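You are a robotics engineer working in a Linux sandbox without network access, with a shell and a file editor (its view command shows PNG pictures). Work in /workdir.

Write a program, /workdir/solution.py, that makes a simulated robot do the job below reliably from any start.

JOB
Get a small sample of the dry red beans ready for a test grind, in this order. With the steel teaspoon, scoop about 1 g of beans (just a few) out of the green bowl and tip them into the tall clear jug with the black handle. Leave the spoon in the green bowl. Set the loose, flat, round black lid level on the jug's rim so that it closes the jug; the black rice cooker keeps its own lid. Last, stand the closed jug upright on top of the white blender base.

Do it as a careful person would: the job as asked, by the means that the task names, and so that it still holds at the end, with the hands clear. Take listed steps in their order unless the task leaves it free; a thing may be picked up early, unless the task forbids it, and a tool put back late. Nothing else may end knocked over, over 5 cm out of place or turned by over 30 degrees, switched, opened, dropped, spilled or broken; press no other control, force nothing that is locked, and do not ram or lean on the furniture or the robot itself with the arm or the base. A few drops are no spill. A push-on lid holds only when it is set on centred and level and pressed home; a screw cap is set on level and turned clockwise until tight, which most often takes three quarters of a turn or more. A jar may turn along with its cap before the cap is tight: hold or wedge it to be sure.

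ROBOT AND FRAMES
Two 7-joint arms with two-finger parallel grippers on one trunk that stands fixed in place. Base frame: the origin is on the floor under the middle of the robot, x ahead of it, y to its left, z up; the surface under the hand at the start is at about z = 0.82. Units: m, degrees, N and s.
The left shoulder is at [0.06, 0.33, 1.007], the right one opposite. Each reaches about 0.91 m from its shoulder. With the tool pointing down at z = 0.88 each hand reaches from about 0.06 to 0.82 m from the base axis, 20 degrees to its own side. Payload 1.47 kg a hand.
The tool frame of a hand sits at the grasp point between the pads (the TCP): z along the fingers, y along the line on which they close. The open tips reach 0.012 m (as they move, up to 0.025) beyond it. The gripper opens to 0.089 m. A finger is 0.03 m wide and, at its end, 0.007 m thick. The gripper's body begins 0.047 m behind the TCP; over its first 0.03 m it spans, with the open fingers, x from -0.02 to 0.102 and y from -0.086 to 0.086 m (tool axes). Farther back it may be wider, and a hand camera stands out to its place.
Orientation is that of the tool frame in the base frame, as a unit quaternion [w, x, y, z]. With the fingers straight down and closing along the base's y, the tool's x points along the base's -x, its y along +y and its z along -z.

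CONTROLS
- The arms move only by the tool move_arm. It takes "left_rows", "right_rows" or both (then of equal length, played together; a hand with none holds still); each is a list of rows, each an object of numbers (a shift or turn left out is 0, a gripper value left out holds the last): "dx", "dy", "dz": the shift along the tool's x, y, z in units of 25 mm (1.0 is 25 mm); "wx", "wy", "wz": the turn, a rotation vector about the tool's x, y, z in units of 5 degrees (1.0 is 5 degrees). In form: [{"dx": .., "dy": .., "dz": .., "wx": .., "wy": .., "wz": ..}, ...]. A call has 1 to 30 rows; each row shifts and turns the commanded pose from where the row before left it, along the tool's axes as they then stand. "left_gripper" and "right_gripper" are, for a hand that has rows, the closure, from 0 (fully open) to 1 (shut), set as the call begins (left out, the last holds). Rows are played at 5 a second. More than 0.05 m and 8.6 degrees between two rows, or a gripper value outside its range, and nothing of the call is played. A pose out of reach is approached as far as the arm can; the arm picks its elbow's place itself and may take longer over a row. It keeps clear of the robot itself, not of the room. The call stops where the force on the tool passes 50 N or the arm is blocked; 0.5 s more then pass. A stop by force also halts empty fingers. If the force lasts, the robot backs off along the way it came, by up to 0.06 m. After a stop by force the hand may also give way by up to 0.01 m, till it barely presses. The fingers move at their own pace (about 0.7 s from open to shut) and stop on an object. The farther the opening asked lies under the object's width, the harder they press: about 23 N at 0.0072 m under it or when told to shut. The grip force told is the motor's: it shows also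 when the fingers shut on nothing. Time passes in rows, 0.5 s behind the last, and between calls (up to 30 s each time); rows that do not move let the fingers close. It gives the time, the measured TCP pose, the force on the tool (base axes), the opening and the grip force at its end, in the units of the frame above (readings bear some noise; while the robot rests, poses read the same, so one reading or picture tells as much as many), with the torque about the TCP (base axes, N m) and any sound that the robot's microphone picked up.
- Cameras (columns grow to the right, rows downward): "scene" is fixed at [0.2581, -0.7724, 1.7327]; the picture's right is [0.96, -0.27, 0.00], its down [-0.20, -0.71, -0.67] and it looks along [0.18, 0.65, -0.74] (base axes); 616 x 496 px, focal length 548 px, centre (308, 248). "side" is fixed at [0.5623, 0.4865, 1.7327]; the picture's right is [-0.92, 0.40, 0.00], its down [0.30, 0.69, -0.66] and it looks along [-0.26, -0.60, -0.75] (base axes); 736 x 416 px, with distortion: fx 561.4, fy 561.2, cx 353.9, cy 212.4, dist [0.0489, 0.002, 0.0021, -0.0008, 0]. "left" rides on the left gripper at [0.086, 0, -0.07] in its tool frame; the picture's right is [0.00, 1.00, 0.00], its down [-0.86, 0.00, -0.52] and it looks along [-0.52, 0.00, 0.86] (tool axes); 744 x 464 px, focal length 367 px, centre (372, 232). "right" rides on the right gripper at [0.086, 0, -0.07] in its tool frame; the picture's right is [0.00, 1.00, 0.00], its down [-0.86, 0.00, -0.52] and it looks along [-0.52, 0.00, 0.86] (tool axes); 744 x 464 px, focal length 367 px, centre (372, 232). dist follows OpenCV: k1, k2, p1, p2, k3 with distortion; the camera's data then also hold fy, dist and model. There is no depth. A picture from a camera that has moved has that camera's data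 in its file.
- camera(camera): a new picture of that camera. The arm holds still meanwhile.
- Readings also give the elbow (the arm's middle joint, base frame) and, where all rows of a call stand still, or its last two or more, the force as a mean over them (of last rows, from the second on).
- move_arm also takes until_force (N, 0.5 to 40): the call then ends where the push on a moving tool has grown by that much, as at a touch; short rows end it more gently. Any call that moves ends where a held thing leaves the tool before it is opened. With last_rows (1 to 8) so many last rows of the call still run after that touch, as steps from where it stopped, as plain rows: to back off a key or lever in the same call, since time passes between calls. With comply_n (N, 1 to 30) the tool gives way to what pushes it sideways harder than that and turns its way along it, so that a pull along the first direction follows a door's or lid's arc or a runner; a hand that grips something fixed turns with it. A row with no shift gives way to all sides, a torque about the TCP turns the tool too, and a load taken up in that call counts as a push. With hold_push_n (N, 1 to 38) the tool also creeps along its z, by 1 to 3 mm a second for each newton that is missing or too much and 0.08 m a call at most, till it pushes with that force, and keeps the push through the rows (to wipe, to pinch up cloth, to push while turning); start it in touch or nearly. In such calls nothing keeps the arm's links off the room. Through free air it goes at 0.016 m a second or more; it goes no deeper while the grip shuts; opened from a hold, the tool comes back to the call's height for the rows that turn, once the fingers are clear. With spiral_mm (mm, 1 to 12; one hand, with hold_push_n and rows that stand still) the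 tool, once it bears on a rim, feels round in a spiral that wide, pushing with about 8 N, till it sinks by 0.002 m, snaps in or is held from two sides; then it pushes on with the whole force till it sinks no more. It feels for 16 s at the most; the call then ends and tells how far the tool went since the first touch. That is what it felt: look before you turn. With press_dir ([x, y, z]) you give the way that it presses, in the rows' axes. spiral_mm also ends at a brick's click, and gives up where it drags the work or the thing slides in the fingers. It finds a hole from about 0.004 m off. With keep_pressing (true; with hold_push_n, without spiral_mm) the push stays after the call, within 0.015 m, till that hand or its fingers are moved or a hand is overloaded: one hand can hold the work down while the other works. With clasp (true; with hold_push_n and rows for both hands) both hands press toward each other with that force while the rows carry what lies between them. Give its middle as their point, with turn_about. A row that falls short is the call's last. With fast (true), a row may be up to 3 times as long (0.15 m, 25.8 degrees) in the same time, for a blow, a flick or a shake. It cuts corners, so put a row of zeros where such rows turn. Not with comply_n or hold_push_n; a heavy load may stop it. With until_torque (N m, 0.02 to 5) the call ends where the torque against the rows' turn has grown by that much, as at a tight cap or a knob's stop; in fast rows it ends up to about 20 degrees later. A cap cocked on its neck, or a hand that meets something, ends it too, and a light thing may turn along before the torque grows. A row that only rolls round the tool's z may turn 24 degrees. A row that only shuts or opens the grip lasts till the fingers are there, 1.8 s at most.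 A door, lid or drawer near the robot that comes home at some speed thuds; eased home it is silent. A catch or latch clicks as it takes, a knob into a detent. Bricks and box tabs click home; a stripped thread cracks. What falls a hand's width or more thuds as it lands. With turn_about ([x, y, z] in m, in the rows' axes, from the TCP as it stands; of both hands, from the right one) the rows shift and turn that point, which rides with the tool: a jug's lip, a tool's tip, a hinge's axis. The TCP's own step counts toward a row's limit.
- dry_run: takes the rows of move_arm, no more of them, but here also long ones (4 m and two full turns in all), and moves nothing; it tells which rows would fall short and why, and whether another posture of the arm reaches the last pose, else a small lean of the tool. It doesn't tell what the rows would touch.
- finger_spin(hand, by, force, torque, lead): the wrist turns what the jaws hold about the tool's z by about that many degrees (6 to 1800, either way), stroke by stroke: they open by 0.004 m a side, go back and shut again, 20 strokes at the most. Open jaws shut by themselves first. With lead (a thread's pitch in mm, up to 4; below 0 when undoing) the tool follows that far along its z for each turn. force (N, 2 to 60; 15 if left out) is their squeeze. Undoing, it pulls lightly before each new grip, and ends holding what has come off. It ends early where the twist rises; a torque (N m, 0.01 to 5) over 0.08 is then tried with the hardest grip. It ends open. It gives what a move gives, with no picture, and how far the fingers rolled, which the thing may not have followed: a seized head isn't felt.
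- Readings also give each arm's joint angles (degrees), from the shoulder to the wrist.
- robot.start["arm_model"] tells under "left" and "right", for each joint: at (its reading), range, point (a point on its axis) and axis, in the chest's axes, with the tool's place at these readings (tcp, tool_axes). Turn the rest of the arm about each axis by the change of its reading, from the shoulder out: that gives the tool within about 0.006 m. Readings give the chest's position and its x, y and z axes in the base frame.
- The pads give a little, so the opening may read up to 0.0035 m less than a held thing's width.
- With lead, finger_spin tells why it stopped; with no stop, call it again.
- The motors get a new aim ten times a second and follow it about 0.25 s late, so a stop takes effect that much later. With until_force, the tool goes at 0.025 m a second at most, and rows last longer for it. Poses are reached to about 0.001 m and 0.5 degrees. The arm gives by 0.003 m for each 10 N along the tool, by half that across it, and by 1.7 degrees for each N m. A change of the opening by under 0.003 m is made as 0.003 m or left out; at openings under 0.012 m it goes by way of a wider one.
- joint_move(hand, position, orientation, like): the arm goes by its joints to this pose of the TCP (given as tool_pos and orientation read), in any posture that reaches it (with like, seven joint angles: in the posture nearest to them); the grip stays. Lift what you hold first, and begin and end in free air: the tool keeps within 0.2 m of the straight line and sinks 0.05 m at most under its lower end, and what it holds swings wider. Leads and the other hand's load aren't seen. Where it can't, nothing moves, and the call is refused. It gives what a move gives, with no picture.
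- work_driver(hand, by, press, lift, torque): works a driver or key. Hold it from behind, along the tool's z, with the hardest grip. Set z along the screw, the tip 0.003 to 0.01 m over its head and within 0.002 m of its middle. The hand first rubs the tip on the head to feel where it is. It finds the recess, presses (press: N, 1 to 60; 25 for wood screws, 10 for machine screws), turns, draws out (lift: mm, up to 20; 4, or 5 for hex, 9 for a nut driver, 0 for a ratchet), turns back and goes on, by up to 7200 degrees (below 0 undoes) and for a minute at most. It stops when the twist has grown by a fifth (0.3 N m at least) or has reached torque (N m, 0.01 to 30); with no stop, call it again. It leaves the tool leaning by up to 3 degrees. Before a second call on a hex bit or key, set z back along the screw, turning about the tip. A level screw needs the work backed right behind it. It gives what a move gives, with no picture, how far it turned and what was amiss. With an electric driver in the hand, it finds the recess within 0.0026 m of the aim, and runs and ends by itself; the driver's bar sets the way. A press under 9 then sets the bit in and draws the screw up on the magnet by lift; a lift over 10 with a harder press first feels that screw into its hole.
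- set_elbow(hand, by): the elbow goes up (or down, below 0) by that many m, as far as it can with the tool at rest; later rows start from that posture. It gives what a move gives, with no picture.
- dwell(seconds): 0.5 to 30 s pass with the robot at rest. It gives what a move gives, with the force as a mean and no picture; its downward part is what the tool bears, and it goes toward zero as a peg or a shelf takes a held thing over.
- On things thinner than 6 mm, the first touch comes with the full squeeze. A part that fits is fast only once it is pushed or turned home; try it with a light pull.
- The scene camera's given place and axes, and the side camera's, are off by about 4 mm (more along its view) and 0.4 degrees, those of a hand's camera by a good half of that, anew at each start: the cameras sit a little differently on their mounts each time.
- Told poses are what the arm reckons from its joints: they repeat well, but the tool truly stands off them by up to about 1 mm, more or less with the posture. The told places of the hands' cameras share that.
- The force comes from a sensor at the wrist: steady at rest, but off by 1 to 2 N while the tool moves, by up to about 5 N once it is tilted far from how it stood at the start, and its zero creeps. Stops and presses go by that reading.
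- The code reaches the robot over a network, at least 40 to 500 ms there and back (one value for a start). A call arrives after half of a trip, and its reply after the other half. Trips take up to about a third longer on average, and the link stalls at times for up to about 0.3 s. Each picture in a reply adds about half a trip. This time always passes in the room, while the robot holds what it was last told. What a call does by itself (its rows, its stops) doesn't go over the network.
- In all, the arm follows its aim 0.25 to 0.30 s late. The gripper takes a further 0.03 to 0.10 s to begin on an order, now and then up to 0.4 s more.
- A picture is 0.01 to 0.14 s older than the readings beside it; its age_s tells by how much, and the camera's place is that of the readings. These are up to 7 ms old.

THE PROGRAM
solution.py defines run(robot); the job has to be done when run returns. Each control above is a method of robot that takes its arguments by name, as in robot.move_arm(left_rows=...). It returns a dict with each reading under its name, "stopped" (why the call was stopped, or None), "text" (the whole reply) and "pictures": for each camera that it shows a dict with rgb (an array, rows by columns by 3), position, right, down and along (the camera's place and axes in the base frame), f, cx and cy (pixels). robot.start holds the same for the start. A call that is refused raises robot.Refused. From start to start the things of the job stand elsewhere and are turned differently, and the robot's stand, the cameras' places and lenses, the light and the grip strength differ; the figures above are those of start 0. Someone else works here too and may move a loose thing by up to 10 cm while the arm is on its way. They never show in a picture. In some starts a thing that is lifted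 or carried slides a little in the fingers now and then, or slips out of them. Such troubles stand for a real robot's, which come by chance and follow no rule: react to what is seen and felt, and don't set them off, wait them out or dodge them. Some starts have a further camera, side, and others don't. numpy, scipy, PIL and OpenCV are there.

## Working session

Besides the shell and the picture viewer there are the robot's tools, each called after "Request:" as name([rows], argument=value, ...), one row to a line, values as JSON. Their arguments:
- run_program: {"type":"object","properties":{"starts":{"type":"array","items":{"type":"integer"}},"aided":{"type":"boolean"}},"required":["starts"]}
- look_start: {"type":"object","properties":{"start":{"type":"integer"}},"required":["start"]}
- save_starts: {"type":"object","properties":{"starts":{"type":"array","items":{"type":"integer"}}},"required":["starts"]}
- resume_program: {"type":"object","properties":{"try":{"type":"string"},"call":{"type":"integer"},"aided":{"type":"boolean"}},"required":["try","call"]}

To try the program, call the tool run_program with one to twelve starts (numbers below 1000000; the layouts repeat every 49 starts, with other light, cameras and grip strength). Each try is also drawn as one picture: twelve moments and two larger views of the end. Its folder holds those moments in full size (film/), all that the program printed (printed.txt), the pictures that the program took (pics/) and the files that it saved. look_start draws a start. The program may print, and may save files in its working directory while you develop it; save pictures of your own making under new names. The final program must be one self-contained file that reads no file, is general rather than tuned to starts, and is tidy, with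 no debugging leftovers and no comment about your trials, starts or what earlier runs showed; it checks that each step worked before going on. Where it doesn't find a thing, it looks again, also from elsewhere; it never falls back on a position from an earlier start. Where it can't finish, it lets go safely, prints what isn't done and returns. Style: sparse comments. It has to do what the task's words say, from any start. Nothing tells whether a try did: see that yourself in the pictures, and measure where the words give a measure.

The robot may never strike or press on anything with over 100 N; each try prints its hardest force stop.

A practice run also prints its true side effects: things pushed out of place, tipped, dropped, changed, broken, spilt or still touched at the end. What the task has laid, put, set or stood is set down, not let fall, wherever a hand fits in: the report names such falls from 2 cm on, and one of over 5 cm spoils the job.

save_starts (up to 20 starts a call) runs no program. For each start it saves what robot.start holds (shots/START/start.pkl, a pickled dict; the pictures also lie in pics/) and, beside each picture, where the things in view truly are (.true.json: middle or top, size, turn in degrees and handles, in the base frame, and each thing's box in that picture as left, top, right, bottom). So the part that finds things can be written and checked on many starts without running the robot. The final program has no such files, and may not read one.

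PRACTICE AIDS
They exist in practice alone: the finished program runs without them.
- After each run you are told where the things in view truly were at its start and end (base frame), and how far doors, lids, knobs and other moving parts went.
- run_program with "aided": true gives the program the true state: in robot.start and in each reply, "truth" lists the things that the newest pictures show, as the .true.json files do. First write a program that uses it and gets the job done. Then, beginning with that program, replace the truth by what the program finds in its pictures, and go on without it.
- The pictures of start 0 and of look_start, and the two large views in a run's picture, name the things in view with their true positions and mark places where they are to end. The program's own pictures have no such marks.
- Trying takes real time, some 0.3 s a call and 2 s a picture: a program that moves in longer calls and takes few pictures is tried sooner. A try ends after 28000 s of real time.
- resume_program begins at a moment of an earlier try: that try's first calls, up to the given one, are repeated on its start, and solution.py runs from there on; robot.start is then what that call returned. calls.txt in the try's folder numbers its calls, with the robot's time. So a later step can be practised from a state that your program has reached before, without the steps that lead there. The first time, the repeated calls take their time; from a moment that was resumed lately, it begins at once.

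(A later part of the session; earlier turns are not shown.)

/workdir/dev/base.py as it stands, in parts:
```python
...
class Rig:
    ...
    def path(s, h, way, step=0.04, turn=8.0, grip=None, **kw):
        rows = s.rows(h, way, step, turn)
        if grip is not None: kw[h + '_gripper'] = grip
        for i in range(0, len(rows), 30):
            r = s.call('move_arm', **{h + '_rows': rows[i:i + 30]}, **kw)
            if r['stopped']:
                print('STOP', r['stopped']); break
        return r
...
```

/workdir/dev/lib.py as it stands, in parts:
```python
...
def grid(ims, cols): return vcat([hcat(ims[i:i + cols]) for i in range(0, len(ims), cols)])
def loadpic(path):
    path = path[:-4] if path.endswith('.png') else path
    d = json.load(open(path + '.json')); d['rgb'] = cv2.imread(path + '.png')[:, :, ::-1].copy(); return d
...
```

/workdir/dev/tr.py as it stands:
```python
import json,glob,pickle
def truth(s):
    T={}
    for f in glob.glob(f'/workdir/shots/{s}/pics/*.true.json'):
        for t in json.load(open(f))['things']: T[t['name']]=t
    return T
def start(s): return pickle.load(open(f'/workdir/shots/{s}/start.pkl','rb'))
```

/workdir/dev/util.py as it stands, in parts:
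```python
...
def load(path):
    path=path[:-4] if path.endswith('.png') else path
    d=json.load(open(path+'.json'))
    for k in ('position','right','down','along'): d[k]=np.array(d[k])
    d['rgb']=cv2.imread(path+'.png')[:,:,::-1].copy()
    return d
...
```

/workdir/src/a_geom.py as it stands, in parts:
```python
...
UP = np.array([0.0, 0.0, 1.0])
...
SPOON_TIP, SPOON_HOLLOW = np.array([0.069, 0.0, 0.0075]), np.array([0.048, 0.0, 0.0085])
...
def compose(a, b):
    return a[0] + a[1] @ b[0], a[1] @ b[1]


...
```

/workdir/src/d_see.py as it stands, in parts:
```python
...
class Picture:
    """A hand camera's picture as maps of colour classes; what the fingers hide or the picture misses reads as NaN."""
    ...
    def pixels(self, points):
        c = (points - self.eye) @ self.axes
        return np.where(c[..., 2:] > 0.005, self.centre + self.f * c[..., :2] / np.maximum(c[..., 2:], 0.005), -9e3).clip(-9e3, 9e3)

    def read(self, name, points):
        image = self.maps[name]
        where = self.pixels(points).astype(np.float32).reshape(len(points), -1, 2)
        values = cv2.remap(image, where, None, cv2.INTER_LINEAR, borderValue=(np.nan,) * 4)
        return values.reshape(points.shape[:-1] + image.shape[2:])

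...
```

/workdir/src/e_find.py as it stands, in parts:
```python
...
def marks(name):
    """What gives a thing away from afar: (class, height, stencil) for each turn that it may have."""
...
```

View /workdir/runs/014_start1/film.png

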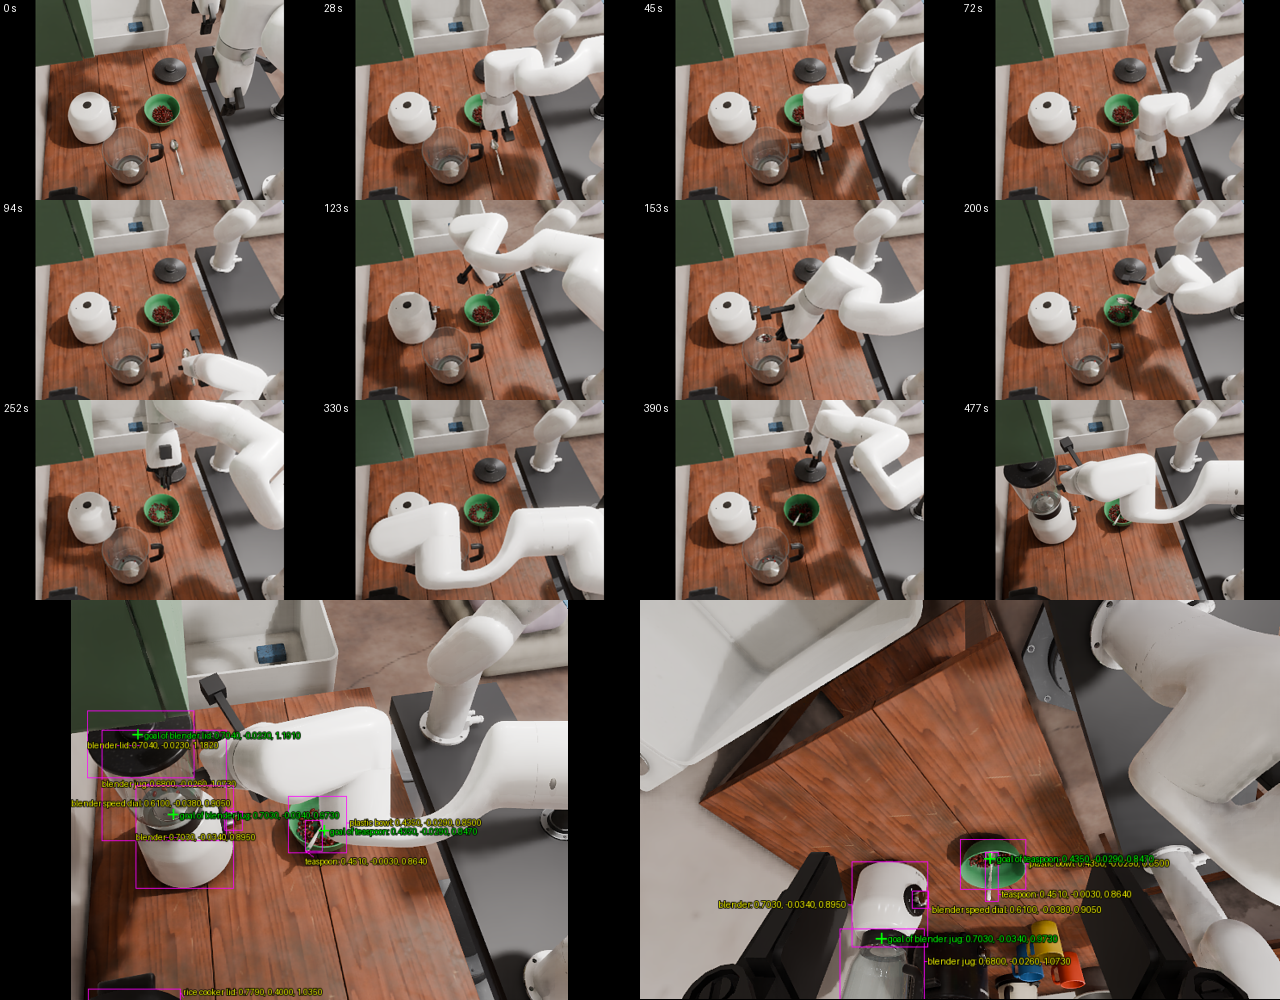

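```bash
cd /workdir && grep -v camera runs/014_start1/log.txt | sed -e 's/ q=\[[^]]*\]//' -e 's/ z=\[[^]]*\]//' | cut -c1-230 | head -120
```

```text
STEP survey 0
  [1] 5.3 joint l n=0  p=[0.2694, 0.4803, 1.2205] w=0.0888/0.1 F=[0.0, 0.1, -0.2] T=[-0.01, -0.01, 0.0] like_err=2  
  [2] 10.5 joint r n=0  p=[0.2695, -0.4798, 1.2204] w=0.0888/0.1 F=[-0.1, -0.2, -0.5] T=[0.05, -0.04, -0.02] like_err=2  
   offsets left [[-1.2, -3.6, -1.2], [-0.9, -3.6, -1.1]] [0.63 0.98]
   offsets right [[-0.4, -1.5, -0.6], [-0.6, -1.5, -0.4]] [0.88 0.9 ]
   note bowl [0.4348, -0.0254] 0 f=1.00 s=1.00 doubt=3.3 moved=-1.0 err=[0.8, 3.6]
   note jug [0.5871, 0.1823] -180 f=0.91 s=0.75 doubt=5.3 moved=-1.0 err=[1.1, 2.3],0.5
   note lid [0.3517, -0.2492] 0 f=1.00 s=1.00 doubt=3.1 moved=-1.0 err=[0.7, 3.8]
   note base [0.7014, -0.0315] 0 f=0.74 s=1.00 doubt=6.2 moved=-1.0 err=[-1.6, 2.5]
   note cooker [0.7801, 0.4093] 0 f=0.73 s=0.73 doubt=7.3 moved=-1.0
   note yellow [0.4461, 0.3929] 15 f=1.00 s=1.00 doubt=3.3 moved=-1.0
   note blue [0.5477, 0.5234] 18 f=0.95 s=1.00 doubt=3.9 moved=-1.0
   note spoon [0.4112, 0.159] -87 f=1.00 s=1.00 doubt=3.0 moved=-1.0 err=[0.2, 3.0],1.5
   wall 0.8975000000000007
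   note jug [0.5869, 0.1814] 179 f=0.71 s=0.89 doubt=5.9 moved=0.9 err=[0.9, 1.4],-1.2
   note spoon [0.4139, 0.1571] -86 f=1.00 s=1.00 doubt=3.6 moved=3.3 err=[2.9, 1.1],2.4
   note jug [0.5849, 0.1832] -180 f=0.88 s=1.00 doubt=5.8 moved=2.7 err=[-1.1, 3.2],0.5
   note lid [0.3496, -0.249] 0 f=1.00 s=1.00 doubt=3.2 moved=2.1 err=[-1.4, 4.0]
   note base [0.7014, -0.0315] 0 f=0.74 s=1.00 doubt=6.2 moved=0.0 err=[-1.6, 2.5]
STEP fetch_beans 0
   best reach the spoon ('left', 15, 0, 0.002, 180) 0.65
  [5] 19.7 move_ l n=1 {'left_gripper': 0.7752808988764045} p=[0.2696, 0.4802, 1.2205] w=0.0196/0.0 F=[0.21, 0.26, 0.05] T=[-0.03, 0.02, 0.0]  
  [6] 22.5 move_ l n=9  p=[0.4154, 0.1484, 1.0888] w=0.0196/0.0 F=[0.0, 0.2, -0.1] T=[-0.02, 0.01, 0.0]  
   note jug [0.5862, 0.18] 180 f=0.66 s=0.73 doubt=4.6 moved=3.5 err=[0.2, -0.0],-0.1
   note spoon [0.4126, 0.1564] -87 f=1.00 s=1.00 doubt=2.2 moved=1.4 err=[1.6, 0.4],0.8
   note lid [0.3497, -0.2489] 0 f=1.00 s=1.00 doubt=3.2 moved=0.1 err=[-1.3, 4.1]
   note base [0.7014, -0.0314] 0 f=0.74 s=1.00 doubt=6.2 moved=0.1 err=[-1.6, 2.6]
  [9] 28.3 move_ l n=10 {'until_force': 4} p=[0.4124, 0.1485, 0.9974] w=0.0196/0.0 F=[-0.2, 0.2, -0.1] T=[-0.03, -0.02, 0.0]  
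   note jug [0.5865, 0.1806] -180 f=0.77 s=0.54 doubt=4.3 moved=0.7 err=[0.5, 0.6],0.4
   note spoon [0.4119, 0.156] -87 f=0.99 s=1.00 doubt=1.8 moved=0.9 err=[0.9, -0.0],0.8
   note lid [0.3497, -0.2489] 0 f=1.00 s=1.00 doubt=3.2 moved=0.1 err=[-1.3, 4.1]
   note base [0.7013, -0.0314] 0 f=0.74 s=1.00 doubt=6.2 moved=0.1 err=[-1.7, 2.6]
  [12] 33.7 move_ l n=8 {'until_force': 4} p=[0.4132, 0.1478, 0.917] w=0.0196/0.1 F=[-0.2, 0.1, -0.4] T=[0.0, -0.02, 0.0]  
   note spoon [0.4114, 0.1556] -87 f=1.00 s=0.90 doubt=1.5 moved=0.6 err=[0.4, -0.4],0.7
   note lid [0.3495, -0.2488] 0 f=1.00 s=1.00 doubt=3.2 moved=0.2 err=[-1.5, 4.2]
   note base [0.7014, -0.0313] 0 f=0.74 s=1.00 doubt=6.2 moved=0.1 err=[-1.6, 2.7]
  [15] 38.3 move_ l n=7 {'until_force': 4} p=[0.4124, 0.1472, 0.854] w=0.0196/0.1 F=[-0.1, -0.3, -0.2] T=[0.04, -0.01, -0.01]  
   offset [-0.18  0.13 -0.17] 0.44
   centring [-0.47 -0.48  1.04] 0.98 0.4
  [17] 39.9 move_ l n=1  p=[0.4122, 0.1472, 0.8527] w=0.0196/0.0 F=[0.0, -0.1, -0.1] T=[0.02, 0.02, 0.01]  
   offset [-0.18  0.06 -0.18] 0.39
   centring [ 0.32 -0.41  0.2 ] 0.99 0.13
  [19] 41.7 move_ l n=1  p=[0.4109, 0.1468, 0.8524] w=0.0196/0.1 F=[-0.3, -0.1, -0.2] T=[0.04, -0.03, -0.01]  
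   offset [-0.2   0.04 -0.15] 0.4
   centring [-0.34  0.66  0.12] 0.98 0.14
  [21] 43.4 move_ l n=1  p=[0.4121, 0.1468, 0.8524] w=0.0196/0.0 F=[0.0, -0.2, -0.3] T=[0.06, 0.01, 0.0]  
  [22] 45.1 move_ l n=6 {'until_force': 3} p=[0.4123, 0.1462, 0.8481] w=0.0196/0.1 F=[-0.3, 0.2, 0.2] T=[0.0, 0.01, 0.0]  stopped in row 4 (left hand): the force on the tool changed by as much as was asked; the commanded pose now 
  [24] 47.0 move_ l n=1 {'left_gripper': 1.0} p=[0.4117, 0.1475, 0.8485] w=0.0064/27.5 F=[-0.01, 0.04, -0.12] T=[0.04, -0.01, 0.0]  
   held spoon f=0.96 s=0.42 shift=[-1.7, -0.1, 0.6] turn=[-1.3, -0.2, -0.6] at=[0.411, 0.1573, 0.82] ypr=[-87.7, -0.1, -1.4] true=[0.411, 0.157, 0.827] -88.0 tilt=1
  [26] 49.1 move_ l n=3  p=[0.4114, 0.1468, 0.8602] w=0.0064/27.3 F=[0.1, -0.4, -0.4] T=[0.06, 0.01, 0.0]  
  [27] 52.2 move_ l n=11  p=[0.4123, 0.1479, 1.0902] w=0.0064/26.7 F=[-0.4, -0.1, -0.8] T=[0.03, -0.06, -0.02]  
   held spoon f=0.98 s=0.42 shift=[0.0, -0.1, 0.6] turn=[-0.0, -0.7, -0.1] at=[0.4114, 0.158, 1.0617] ypr=[-87.8, -0.9, -2.2] true=[0.412, 0.157, 1.069] -88.0 tilt=1
   best lay the spoon down (array([0.3775, 0.2   , 0.82  ]), -90) 0.68
  [29] 54.2 move_ l n=2  p=[0.3772, 0.1907, 1.0895] w=0.0064/27.2 F=[-0.2, -0.5, -0.2] T=[0.07, -0.02, -0.01]  
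   note jug [0.5869, 0.1797] 180 f=0.77 s=0.69 doubt=4.4 moved=1.0 err=[0.9, -0.3],-0.2
   note lid [0.3497, -0.2489] 0 f=1.00 s=1.00 doubt=3.2 moved=0.2 err=[-1.3, 4.1]
   note base [0.7014, -0.0314] 0 f=0.74 s=1.00 doubt=6.2 moved=0.1 err=[-1.6, 2.6]
  [32] 60.0 move_ l n=10 {'until_force': 4} p=[0.378, 0.1917, 0.998] w=0.0064/26.9 F=[-0.1, -0.1, -0.4] T=[0.03, -0.01, 0.0]  
   note jug [0.5856, 0.1797] 180 f=0.88 s=0.50 doubt=4.4 moved=1.3 err=[-0.4, -0.3],-0.3
   note lid [0.3494, -0.2488] 0 f=1.00 s=1.00 doubt=3.2 moved=0.3 err=[-1.6, 4.2]
   note base [0.7014, -0.0314] 0 f=0.74 s=1.00 doubt=6.2 moved=0.0 err=[-1.6, 2.6]
  [35] 65.3 move_ l n=8 {'until_force': 4} p=[0.3769, 0.1921, 0.9175] w=0.0064/27.4 F=[-0.4, -0.1, -0.3] T=[0.02, -0.06, -0.01]  
   note lid [0.3495, -0.2489] 0 f=1.00 s=1.00 doubt=3.2 moved=0.1 err=[-1.5, 4.1]
   note base [0.7014, -0.0313] 0 f=0.74 s=1.00 doubt=6.2 moved=0.0 err=[-1.6, 2.7]
  [38] 70.1 move_ l n=7 {'until_force': 4} p=[0.3772, 0.1906, 0.8527] w=0.0064/27.0 F=[-0.1, -0.1, -0.4] T=[0.02, 0.0, 0.0]  
  [39] 71.9 move_ l n=6 {'until_force': 2} p=[0.3771, 0.1909, 0.8484] w=0.0064/27.4 F=[-0.6, 0.1, 0.2] T=[0.02, -0.05, -0.02]  stopped in row 4 (left hand): the force on the tool changed by as much as was asked; the commanded pose
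  [40] 73.1 move_ l n=1 {'left_gripper': 0.7752808988764045} p=[0.3773, 0.192, 0.8483] w=0.02/0.0 F=[-0.41, 0.08, -0.11] T=[0.0, -0.03, -0.01]  
  [41] 76.2 move_ l n=11  p=[0.3778, 0.191, 1.0907] w=0.02/0.0 F=[0.0, 0.1, -0.5] T=[0.01, 0.02, 0.01]  
   note jug [0.5866, 0.1801] 180 f=0.80 s=0.69 doubt=4.3 moved=1.1 err=[0.6, 0.1],-0.2
   note spoon [0.3785, 0.2012] -90 f=0.98 s=1.00 doubt=2.3 moved=1.6 err=[1.5, 0.2],0.7
   note lid [0.3496, -0.2489] 0 f=1.00 s=1.00 doubt=3.2 moved=0.1 err=[-1.4, 4.1]
   note base [0.7014, -0.0314] 0 f=0.74 s=1.00 doubt=6.2 moved=0.0 err=[-1.6, 2.6]
   best scoop and tip the beans (0, (0, 35, 85)) 0.7
   best take the spoon for scooping ('left', 25, 15) 0.7
  [44] 79.1 move_ l n=1 {'left_gripper': 0.7752808988764045} p=[0.3775, 0.191, 1.09] w=0.02/0.0 F=[-0.16, 0.02, -0.36] T=[0.01, 0.0, 0.0]  
  [45] 83.1 joint l n=0  p=[0.3786, 0.2268, 1.0904] w=0.02/0.1 F=[-0.2, 0.1, 0.3] T=[0.01, -0.05, 0.03] like_err=2  
   note jug [0.5841, 0.18] 180 f=0.76 s=0.69 doubt=4.4 moved=2.5 err=[-1.9, -0.0],-0.1
   note spoon [0.3754, 0.2017] -90 f=1.00 s=1.00 doubt=2.3 moved=3.2 err=[-1.6, 0.7],0.9
   note lid [0.3498, -0.2489] 0 f=1.00 s=1.00 doubt=3.2 moved=0.2 err=[-1.2, 4.1]
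   note base [0.7013, -0.0314] 0 f=0.74 s=1.00 doubt=6.2 moved=0.1 err=[-1.7, 2.6]
  [48] 88.9 move_ l n=10 {'until_force': 4} p=[0.3759, 0.2273, 0.9991] w=0.02/0.1 F=[-0.4, 0.2, 0.3] T=[-0.01, -0.07, 0.04]  
   note jug [0.5827, 0.1805] -180 f=0.75 s=0.49 doubt=5.1 moved=1.4 err=[-3.3, 0.5],0.2
   note spoon [0.3759, 0.2017] -90 f=1.00 s=1.00 doubt=1.8 moved=0.5 err=[-1.1, 0.7],0.6
   note jug [0.5847, 0.1835] -180 f=0.87 s=1.00 doubt=5.8 moved=3.5 err=[-1.3, 3.5],0.4
   note lid [0.3498, -0.2489] 0 f=1.00 s=1.00 doubt=3.2 moved=0.0 err=[-1.2, 4.1]
   note base [0.7014, -0.0313] 0 f=0.74 s=1.00 doubt=6.2 moved=0.1 err=[-1.6, 2.7]
  [51] 94.3 move_ l n=9 {'until_force': 4} p=[0.3759, 0.2276, 0.9182] w=0.02/0.1 F=[-0.6, -0.1, 0.4] T=[0.05, -0.1, 0.05]  
   note spoon [0.3766, 0.201] -90 f=1.00 s=1.00 doubt=1.4 moved=0.9 err=[-0.4, 0.0],0.6
   note jug [0.5847, 0.1838] -179 f=0.87 s=1.00 doubt=5.9 moved=0.3 err=[-1.3, 3.8],0.7
   note lid [0.35, -0.2488] 0 f=1.00 s=1.00 doubt=3.2 moved=0.2 err=[-1.0, 4.2]
   note base [0.7014, -0.0314] 0 f=0.74 s=1.00 doubt=6.2 moved=0.0 err=[-1.6, 2.6]
  [54] 99.3 move_ l n=7 {'until_force': 4} p=[0.376, 0.2096, 0.854] w=0.02/0.1 F=[-0.3, 0.3, 0.3] T=[-0.03, -0.06, 0.04]  
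   offset [-0.35  0.13 -0.17] 0.41
   centring [ 0.56 -1.15  0.92] 1.0 0.27
  [56] 101.2 move_ l n=1  p=[0.3779, 0.2092, 0.853] w=0.02/0.1 F=[-0.5, 0.2, 0.5] T=[0.0, -0.09, 0.04]  
   offset [-0.33  0.14 -0.2 ] 0.38
   centring [ 0.54  0.79 -0.3 ] 1.0 0.26
  [58] 103.0 move_ l n=1  p=[0.3764, 0.2083, 0.8542] w=0.02/0.1 F=[-0.7, -0.1, 0.5] T=[0.04, -0.09, 0.05]  
   offset [-0.38  0.15 -0.13] 0.41
   centring [-0.91 -0.34  0.43] 1.0 0.39
  [60] 104.6 move_ l n=1  p=[0.3769, 0.2094, 0.8533] w=0.02/0.0 F=[-0.5, 0.1, 0.6] T=[0.04, -0.07, 0.04]  
  [61] 106.4 move_ l n=6 {'until_force': 3} p=[0.3771, 0.2095, 0.8494] w=0.02/0.0 F=[-0.9, 0.2, 1.1] T=[0.0, -0.08, 0.05]  stopped in row 4 (left hand): the force on the tool changed by as much as was asked; the commanded pose now
  [63] 108.5 move_ l n=1 {'left_gripper': 1.0} p=[0.3772, 0.2095, 0.8494] w=0.0068/27.4 F=[-0.48, 0.14, 0.43] T=[0.01, -0.07, 0.04]  
   held spoon f=0.98 s=0.43 shift=[-0.3, -0.1, 0.6] turn=[-0.8, -2.3, 0.0] at=[0.3768, 0.2004, 0.8201] ypr=[-90.5, -2.3, -0.8] true=[0.377, 0.201, 0.827] -91.0 tilt=0
  [65] 110.5 move_ l n=3  p=[0.3767, 0.2094, 0.8612] w=0.0068/27.6 F=[-0.5, -0.2, 0.6] T=[0.07, -0.08, 0.02]  
  [66] 113.6 move_ l n=11  p=[0.3757, 0.2272, 1.0894] w=0.0068/27.1 F=[-0.3, 0.1, -0.2] T=[0.0, -0.06, 0.03]  
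   held spoon f=0.98 s=0.43 shift=[-0.8, 0.0, 0.7] turn=[0.6, -0.5, -0.1] at=[0.3756, 0.2178, 1.0604] ypr=[-90.7, -3.2, 0.0] true=[0.376, 0.218, 1.067] -91.0 tilt=1
   best scoop and tip the beans (0, (0, 35, 85)) 0.7
  [68] 117.8 joint l n=0  p=[0.3856, -0.0259, 1.1111] w=0.0068/27.1 F=[-0.3, 0.1, -0.3] T=[-0.03, -0.05, 0.0] like_err=1  
   note jug [0.5848, 0.1836] -179 f=0.86 s=0.89 doubt=6.6 moved=0.2 err=[-1.2, 3.6],1.1
   note lid [0.3496, -0.2488] 0 f=1.00 s=1.00 doubt=3.2 moved=0.3 err=[-1.4, 4.2]
   note base [0.7013, -0.0314] 0 f=0.74 s=1.00 doubt=6.2 moved=0.1 err=[-1.7, 2.6]
  [71] 122.8 move_ l n=7 {'until_force': 4} p=[0.3851, -0.025, 1.0422] w=0.0068/27.6 F=[-0.3, 0.1, 0.0] T=[-0.02, -0.05, -0.01]  
   note bowl [0.4348, -0.0294] 0 f=1.00 s=0.38 doubt=3.8 moved=4.0 err=[0.8, -0.4]
   note bowl [0.434, -0.0246] 0 f=1.00 s=1.00 doubt=4.1 moved=4.9 err=[-0.0, 4.4]
   note lid [0.3496, -0.2489] 0 f=1.00 s=1.00 doubt=3.2 moved=0.1 err=[-1.4, 4.1]
   note base [0.7013, -0.0314] 0 f=0.74 s=1.00 doubt=6.2 moved=0.0 err=[-1.7, 2.6]
  [74] 127.7 move_ l n=8 {'until_force': 4} p=[0.3836, -0.0247, 0.9715] w=0.0068/27.3 F=[-0.3, -0.1, 0.0] T=[0.0, -0.05, -0.01]  
   note bowl [0.433, -0.0291] 0 f=1.00 s=0.42 doubt=2.7 moved=4.6 err=[-1.0, -0.1]
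   note lid [0.3496, -0.2488] 0 f=1.00 s=1.00 doubt=3.2 moved=0.1 err=[-1.4, 4.2]
```

```bash
cd /workdir && cat > dev/lg.sh <<'EOF'
#!/bin/bash
# lg.sh run [from-pattern] : compact log
f=/workdir/runs/$1/log.txt
sed -n "/${2:-STEP}/,\$p" $f | grep -v camera | grep -v -E "note .* moved=[0-9]\.[0-9] " | sed -e 's/ q=\[[^]]*\]//' -e 's/ z=\[[^]]*\]//' -e 's/stopped in row \([0-9]*\) ([a-z]* hand): the force on the tool changed.*/TOUCH \1/' -e "s/'until_force'/uf/" -e 's/, /,/g' -e 's/move_ //' -e 's/^ *//' | cut -c1-${3:-200}
EOF
chmod +x dev/lg.sh; dev/lg.sh 014_start1 "STEP leave_spoon"; dev/lg.sh 014_start3 "STEP mount_jug" | tail -22
```

```text
STEP leave_spoon 0
best lay the spoon in the bowl (-120,) 0.7
[173] 343.8 joint l n=0  p=[0.4585,0.0102,1.1089] w=0.0068/27.2 F=[0.3,-0.5,-0.6] T=[0.08,0.04,0.06] like_err=2  
[176] 348.7 l n=8 {uf: 4} p=[0.4588,0.0112,1.0394] w=0.0068/27.5 F=[0.5,-0.3,-0.5] T=[0.06,0.08,0.08]  
[179] 353.8 l n=8 {uf: 4} p=[0.458,0.0105,0.9681] w=0.0068/27.7 F=[0.3,-0.1,-0.5] T=[0.05,0.04,0.05]  
held spoon f=0.76 s=0.46 shift=[-0.8,-0.6,0.8] turn=[0.1,-3.2,0.2] at=[0.4663,0.0282,0.9448] ypr=[-120.2,42.9,-0.2] true=[0.464,0.022,0.952] -121.0 tilt=48
[182] 356.9 l n=4  p=[0.4564,0.0065,0.9078] w=0.0068/27.3 F=[0.0,0.0,-0.8] T=[0.06,-0.01,0.02]  
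[183] 359.6 l n=9  p=[0.4448,-0.0148,0.8881] w=0.0068/26.9 F=[0.3,-0.2,-0.2] T=[0.02,0.04,0.02]  
[184] 361.0 l n=1 {'left_gripper': 0.7191011235955056} p=[0.4449,-0.0147,0.8877] w=0.0248/0.0 F=[0.06,-0.25,-0.36] T=[0.06,0.02,0.03]  
[185] 362.6 l n=4  p=[0.4343,-0.0337,0.9324] w=0.0248/0.0 F=[0.2,-0.1,-0.6] T=[0.06,0.03,0.03]  
[187] 370.5 l n=12 {uf: 8} p=[0.4346,-0.0336,1.0907] w=0.0248/0.0 F=[0.3,-0.1,-0.7] T=[0.06,0.03,0.03]  
STEP close_jug 0
best put the lid on the jug ('left',180,-15,0) 0.45
[188] 376.1 l n=1 {'left_gripper': 0.1573033707865168} p=[0.4346,-0.0336,1.0906] w=0.0744/0.1 F=[0.25,-0.07,-0.6] T=[0.05,0.02,0.03]  
[189] 378.7 l n=8  p=[0.3474,-0.2551,1.0905] w=0.0744/0.0 F=[0.1,-0.1,0.3] T=[0.02,0.01,0.01]  
[192] 384.4 l n=9 {uf: 4} p=[0.3483,-0.2498,1.0007] w=0.0744/0.1 F=[0.0,0.0,-0.4] T=[0.02,-0.02,0.02]  
[195] 389.9 l n=8 {uf: 4} p=[0.3495,-0.2522,0.9213] w=0.0744/0.0 F=[0.1,-0.1,0.3] T=[0.02,0.02,0.02]  
[198] 394.1 l n=6 {uf: 4} p=[0.3506,-0.2525,0.8708] w=0.0744/0.1 F=[0.1,-0.1,0.3] T=[0.02,0.03,0.02]  
[199] 396.1 l n=1 {'left_gripper': 1.0} p=[0.3504,-0.2525,0.8711] w=0.0516/27.5 F=[0.33,-0.03,0.4] T=[0.03,0.05,0.03]  
held lid f=1.00 s=0.83 shift=[-0.2,0.5,1.6] turn=[-0.0,-1.0,-0.0] at=[0.3517,-0.2518,0.8216] ypr=[-0.0,-1.0,-0.0] true=[0.351,-0.252,0.839] -66.0 tilt=0
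[201] 398.4 l n=4  p=[0.3518,-0.2531,0.8907] w=0.0516/27.5 F=[0.2,-0.2,-0.7] T=[0.04,0.02,0.02]  
[202] 401.3 l n=9  p=[0.3514,-0.2519,1.1055] w=0.0516/27.6 F=[0.0,0.1,-0.7] T=[0.0,0.0,0.01]  
[205] 407.5 l n=20  p=[0.5857,0.1796,1.1037] w=0.0516/27.0 F=[0.2,-0.4,-0.6] T=[0.06,0.03,0.03]  
held lid f=0.86 s=0.83 shift=[-0.9,0.7,0.6] turn=[0.4,-0.2,0.0] at=[0.5852,0.1805,1.0539] ypr=[-0.1,-0.3,0.1] true=[0.585,0.18,1.072] -66.0 tilt=1
[208] 410.3 l n=3  p=[0.5855,0.1809,1.0834] w=0.0516/28.0 F=[0.1,-0.4,-0.8] T=[0.06,0.02,0.03]  
[209] 411.8 dwell l n=0 {'seconds': 0.6} p=[0.5855,0.181,1.0833] w=0.0516/28.2 F=[0.19,-0.43,-0.91] T=[0.06,0.01,0.04]  
[210] 415.3 l n=15 {uf: 3} p=[0.5858,0.181,1.0635] w=0.0516/27.8 F=[0.1,-0.4,0.5] T=[0.05,0.08,0.02]  TOUCH 13
[211] 416.7 dwell l n=0 {'seconds': 0.6} p=[0.5861,0.1811,1.0638] w=0.0516/27.4 F=[0.23,-0.42,0.57] T=[0.08,-0.06,0.04]  
seat [5.85613597e-01 1.81460753e-01 3.08567580e-04] [0.04 0.01 1.48] [ 0.02 -0.07  0.  ]
[213] 418.9 l n=1 {'left_gripper': 0.1573033707865168} p=[0.5861,0.1811,1.0637] w=0.0748/0.0 F=[0.31,-0.43,0.39] T=[0.07,0.05,0.03]  
[214] 420.4 l n=3  p=[0.5753,0.1808,1.1026] w=0.0748/0.1 F=[0.4,-0.3,0.3] T=[0.06,0.06,0.01]  
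STEP mount_jug 0
best put the jug on the base ('left',1,20,43,0) 0.65
[217] 423.4 l n=1 {'left_gripper': 0.6629213483146068} p=[0.5756,0.1811,1.1025] w=0.0296/0.1 F=[0.41,-0.39,0.34] T=[0.09,0.07,0.02]  
[218] 427.4 l n=15  p=[0.4508,0.252,1.11] w=0.0296/0.1 F=[0.0,-0.8,0.3] T=[0.15,-0.02,0.03]  
[221] 432.9 l n=9 {uf: 4} p=[0.4501,0.2517,1.0238] w=0.0296/0.0 F=[0.6,-0.4,0.5] T=[0.12,0.04,0.0]  
[224] 437.0 l n=5 {uf: 4} p=[0.4612,0.2208,0.9928] w=0.0296/0.1 F=[0.3,-0.3,1.0] T=[0.15,0.03,0.02]  
missing closed jug 0.51
[227] 441.6 l n=6 {uf: 4} p=[0.4746,0.1833,0.9553] w=0.0296/0.1 F=[0.5,-0.4,0.9] T=[0.14,0.06,-0.01]  
[228] 443.0 dwell l n=0 {'seconds': 0.6} p=[0.4746,0.1835,0.9555] w=0.0296/0.1 F=[0.56,-0.29,0.8] T=[0.14,0.06,-0.01]  
[229] 444.2 l n=1 {'left_gripper': 1.0} p=[0.475,0.1837,0.9556] w=0.018/28.7 F=[1.24,-0.07,0.81] T=[0.18,-0.06,0.03]  
held closed jug f=0.23 s=0.27 shift=[2.3,-0.5,-1.1] turn=[0.8,1.2,3.2] at=[0.581,0.1864,0.8189] ypr=[-173.8,1.1,0.8] true=[0.56,0.18,0.923] -180.0 tilt=0
[231] 447.3 l n=7  p=[0.4745,0.1834,0.9795] w=0.018/28.1 F=[0.3,0.1,-7.3] T=[0.07,0.84,-0.01]  
[232] 448.8 dwell l n=0 {'seconds': 0.6} p=[0.4745,0.1829,0.9799] w=0.018/27.6 F=[0.42,-0.09,-7.57] T=[0.08,0.84,0.0]  
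lifted [-0.14  0.2  -8.37] [-0.06  0.78  0.01]
held closed jug f=0.37 s=0.28 shift=[0.6,-0.8,-0.1] turn=[-0.9,0.6,0.5] at=[0.581,0.1857,0.8433] ypr=[-176.6,0.1,-0.8] true=[0.558,0.186,0.943] -175.0 tilt=4
[234] 452.6 l n=11  p=[0.4744,0.1841,1.1305] w=0.018/28.6 F=[0.4,-0.5,-7.5] T=[0.09,0.84,0.0]  
held closed jug f=0.46 s=0.26 shift=[1.8,-1.7,0.1] turn=[-1.3,2.2,0.0] at=[0.581,0.1883,0.9951] ypr=[-177.0,2.3,-1.4] true=[0.559,0.189,1.095] -174.0 tilt=4
[237] 459.0 l n=17  p=[0.6032,-0.0315,1.138] w=0.018/27.5 F=[0.4,-0.2,-7.6] T=[0.04,0.81,-0.02]  
held closed jug f=0.46 s=0.26 shift=[-0.1,-2.5,-0.2] turn=[0.0,0.1,1.3] at=[0.7037,-0.0302,0.9976] ypr=[-175.8,-0.0,0.1] true=[0.685,-0.027,1.098] -174.0 tilt=5
[240] 462.0 l n=4  p=[0.6014,-0.0306,1.1206] w=0.018/27.8 F=[0.7,-0.4,-7.4] T=[0.11,0.86,-0.03]  
held closed jug f=0.44 s=0.27 shift=[1.0,-2.2,0.1] turn=[-0.2,-0.1,0.6] at=[0.7014,-0.0299,0.98] ypr=[-176.5,-0.2,-0.3] true=[0.683,-0.028,1.08] -175.0 tilt=5
[242] 464.1 dwell l n=0 {'seconds': 0.6} p=[0.6011,-0.0309,1.1204] w=0.018/28.3 F=[0.63,-0.36,-7.4] T=[0.11,0.85,-0.02]  
[243] 466.4 l n=13 {uf: 7} p=[0.6018,-0.0312,1.113] w=0.018/28.2 F=[1.4,-0.4,-5.0] T=[0.04,0.48,-0.04]  TOUCH 7
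[244] 467.9 dwell l n=0 {'seconds': 0.6} p=[0.6019,-0.0307,1.1143] w=0.018/28.1 F=[0.93,-0.48,-4.22] T=[0.04,0.28,-0.04]  
stood [ 0.70480122 -0.03131836  0.00513728] [ 0.3  -0.12  3.18] [-0.07 -0.57 -0.02]
[246] 471.4 l n=1 {'left_gripper': 0.6629213483146068} p=[0.601,-0.0305,1.1119] w=0.0304/0.0 F=[0.31,-0.39,0.02] T=[0.12,0.06,-0.03]  
[247] 475.5 l n=8 {uf: 4} p=[0.5814,0.0239,1.1667] w=0.0304/0.1 F=[0.7,-0.2,0.7] T=[0.11,0.06,-0.04]  
[189] 401.2 l n=6 {uf: 4} p=[0.3597,0.1711,0.9553] w=0.0304/0.0 F=[-0.1,0.5,-0.4] T=[-0.07,-0.02,-0.01]  
[190] 402.5 dwell l n=0 {'seconds': 0.6} p=[0.3594,0.1715,0.9561] w=0.0304/0.0 F=[-0.01,0.27,0.2] T=[-0.01,0.01,-0.02]  
[191] 403.6 l n=1 {'left_gripper': 1.0} p=[0.3599,0.1717,0.9562] w=0.0177/20.9 F=[1.18,0.66,0.24] T=[0.0,-0.06,0.03]  
held closed jug f=0.72 s=0.26 shift=[-0.0,-2.2,-0.6] turn=[0.8,1.6,0.6] at=[0.4678,0.1709,0.8194] ypr=[-179.4,1.6,0.8] true=[0.443,0.174,0.923] -180.0 tilt=0
[193] 406.4 l n=7  p=[0.3585,0.1719,0.9808] w=0.0179/20.3 F=[0.3,0.4,-8.5] T=[-0.21,0.73,-0.03]  
[194] 407.8 dwell l n=0 {'seconds': 0.6} p=[0.3586,0.1722,0.9809] w=0.0179/21.2 F=[0.14,0.36,-8.03] T=[-0.16,0.77,-0.02]  
lifted [ 0.15  0.09 -8.23] [-0.15  0.76  0.  ]
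held closed jug f=0.71 s=0.24 shift=[-2.4,-0.6,-0.8] turn=[1.8,0.3,3.5] at=[0.4697,0.1715,0.8432] ypr=[-175.9,2.0,2.6] true=[0.439,0.189,0.945] -171.0 tilt=4
[196] 411.1 l n=11  p=[0.3621,0.1722,1.1365] w=0.0179/20.8 F=[0.0,0.4,-8.3] T=[-0.15,0.76,-0.01]  
held closed jug f=0.59 s=0.23 shift=[1.2,-1.8,-0.5] turn=[-0.4,1.7,-0.0] at=[0.4672,0.171,0.9941] ypr=[179.7,1.7,-0.5] true=[0.443,0.184,1.099] -176.0 tilt=7
[199] 416.3 l n=14  p=[0.4808,0.0002,1.1422] w=0.0179/20.5 F=[-0.1,0.4,-8.1] T=[-0.12,0.73,0.0]  
held closed jug f=0.56 s=0.26 shift=[-2.4,-1.1,0.3] turn=[0.2,-1.5,0.4] at=[0.5841,-0.002,0.9968] ypr=[-179.8,-1.5,0.3] true=[0.56,0.011,1.102] -176.0 tilt=8
[202] 419.1 l n=5  p=[0.4745,0.0007,1.1224] w=0.0177/20.9 F=[0.2,0.4,-7.8] T=[-0.13,0.67,0.0]  
held closed jug f=0.50 s=0.24 shift=[0.0,-1.1,-0.4] turn=[-0.1,0.0,0.2] at=[0.5814,-0.0013,0.9789] ypr=[-179.9,-0.1,0.1] true=[0.555,0.011,1.084] -176.0 tilt=7
[204] 420.9 dwell l n=0 {'seconds': 0.6} p=[0.4745,0.0007,1.1224] w=0.0177/20.9 F=[-0.01,0.3,-8.03] T=[-0.1,0.76,0.0]  
[205] 423.2 l n=13 {uf: 7} p=[0.4743,0.0011,1.1146] w=0.0177/21.2 F=[-0.2,0.3,-4.9] T=[-0.16,0.44,-0.01]  TOUCH 8
[206] 424.5 dwell l n=0 {'seconds': 0.6} p=[0.4745,0.0005,1.1152] w=0.0177/21.0 F=[0.17,0.27,-4.79] T=[-0.14,0.35,0.03]  
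stood [ 0.58408541 -0.00199891  0.00313048] [ 0.18 -0.03  3.24] [-0.04 -0.41  0.03]
[208] 426.1 l n=1 {'left_gripper': 0.6629213483146068} p=[0.4746,0.0009,1.117] w=0.0299/0.0 F=[-1.44,1.32,-0.44] T=[0.02,-0.13,0.15]  
[209] 427.6 l n=8 {uf: 4} p=[0.4721,0.0083,1.1225] w=0.0299/0.1 F=[-1.5,1.3,-0.3] T=[-0.05,-0.05,0.12]  TOUCH 2
TROUBLE the left hand did not get where it should (TOUCH 2
STEP mount_jug 1
```

```bash
cd /workdir && ls runs/014_start1/pics | head -8; ls runs/014_start1/pics | wc -l; cat > dev/marks.py <<'EOF'
exec(open('/workdir/dev/lib.py').read())
def rows(run):
    return pickle.load(open(f'/workdir/runs/{run}/pics.pkl','rb'))
def files(run):
    return {int(os.path.basename(f)[:3]): f for f in sorted(glob.glob(f'/workdir/runs/{run}/pics/*.png'))}
EOF
python3 - <<'EOF'
exec(open('/workdir/dev/marks.py').read())
R=rows('014_start1'); F=files('014_start1')
print(len(R),len(F),list(F)[:12],[r[0] for r in R][:12])
print([(r[0],r[9]) for r in R if r[9]])
EOF
```

```text
000_left.json
000_left.png
000_right.json
000_right.png
000_scene.json
000_scene.png
000_side.json
000_side.png
262
127 128 [0, 5, 6, 10, 11, 14, 15, 18, 19, 21, 24, 26] [3, 4, 7, 8, 10, 11, 13, 14, 16, 18, 20, 23]
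[(79, 'raw'), (81, 'count'), (88, 'over'), (91, 'tipped'), (94, 'injug'), (106, 'raw'), (108, 'count'), (123, 'raw'), (125, 'count'), (140, 'raw'), (142, 'count'), (157, 'raw'), (159, 'count'), (166, 'over'), (169, 'tipped'), (172, 'injug')]
```

```bash
cd /workdir && cat > dev/marks.py <<'EOF'
exec(open('/workdir/dev/lib.py').read())
def rows(run):
    R = pickle.load(open(f'/workdir/runs/{run}/pics.pkl','rb'))
    F = sorted((f for f in glob.glob(f'/workdir/runs/{run}/pics/*.png') if not os.path.basename(f).startswith('000_')), key=lambda f: int(os.path.basename(f).split('_')[0]))
    F = F[-len(R):] if len(F) > len(R) else F
    return [dict(n=r[0], cam=r[1], opening=r[2], offset=r[3], held=r[4], holder=r[5], in_hand=r[6], poses=r[7], truth=r[8], mark=r[9], file=f) for r, f in zip(R, F)]
def pic_of(r):
    d = loadpic(r['file']); return Picture(d, r['opening'], r['offset']), d['rgb']
def crop(rgb, c, h, size=300, gamma=0.75, label=None):
    S = size / 2 / h; M = np.array([[S, 0, size / 2 - S * c[0]], [0, S, size / 2 - S * c[1]]])
    im = cv2.warpAffine((255 * (rgb[:, :, ::-1] / 255.) ** gamma).astype(np.uint8), M, (size, size), flags=cv2.INTER_CUBIC)
    if label: cv2.putText(im, label, (3, 13), 0, 0.42, (0, 255, 255), 1)
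    return im
EOF
python3 - <<'EOF'
exec(open('/workdir/dev/marks.py').read())
ims=[]
for run in ('014_start1','014_start3'):
  for r in rows(run):
    if r['mark'] in ('raw','count','over','tipped'):
        if r['cam']!=r['holder']: continue
        p,rgb=pic_of(r); c=p.pixels(compose(compose(p.tool,r['in_hand']),(SPOON_HOLLOW,np.eye(3)))[0][None])[0]
        ims.append(crop(rgb,c,90,210,label=f"{run[-2:]} {r['n']} {r['mark']}"))
    elif r['mark']=='injug':
        p,rgb=pic_of(r); c=p.pixels(r['poses']['jug'][0][None]+0.02*UP)[0]
        ims.append(crop(rgb,c,70,210,label=f"{run[-2:]} {r['n']} {r['mark']}"))
cv2.imwrite('tmp/m.png',grid(ims,8))
ims=[]
for r in rows('014_start3')[-12:]:
    im=cv2.resize(cv2.imread(r['file']),(496,309)); cv2.putText(im,f"{r['n']} {r['cam']}",(3,13),0,0.5,(0,255,255),1); ims.append(im)
cv2.imwrite('tmp/m2.png',grid(ims,3))
EOF
```

```text
(no output)
```

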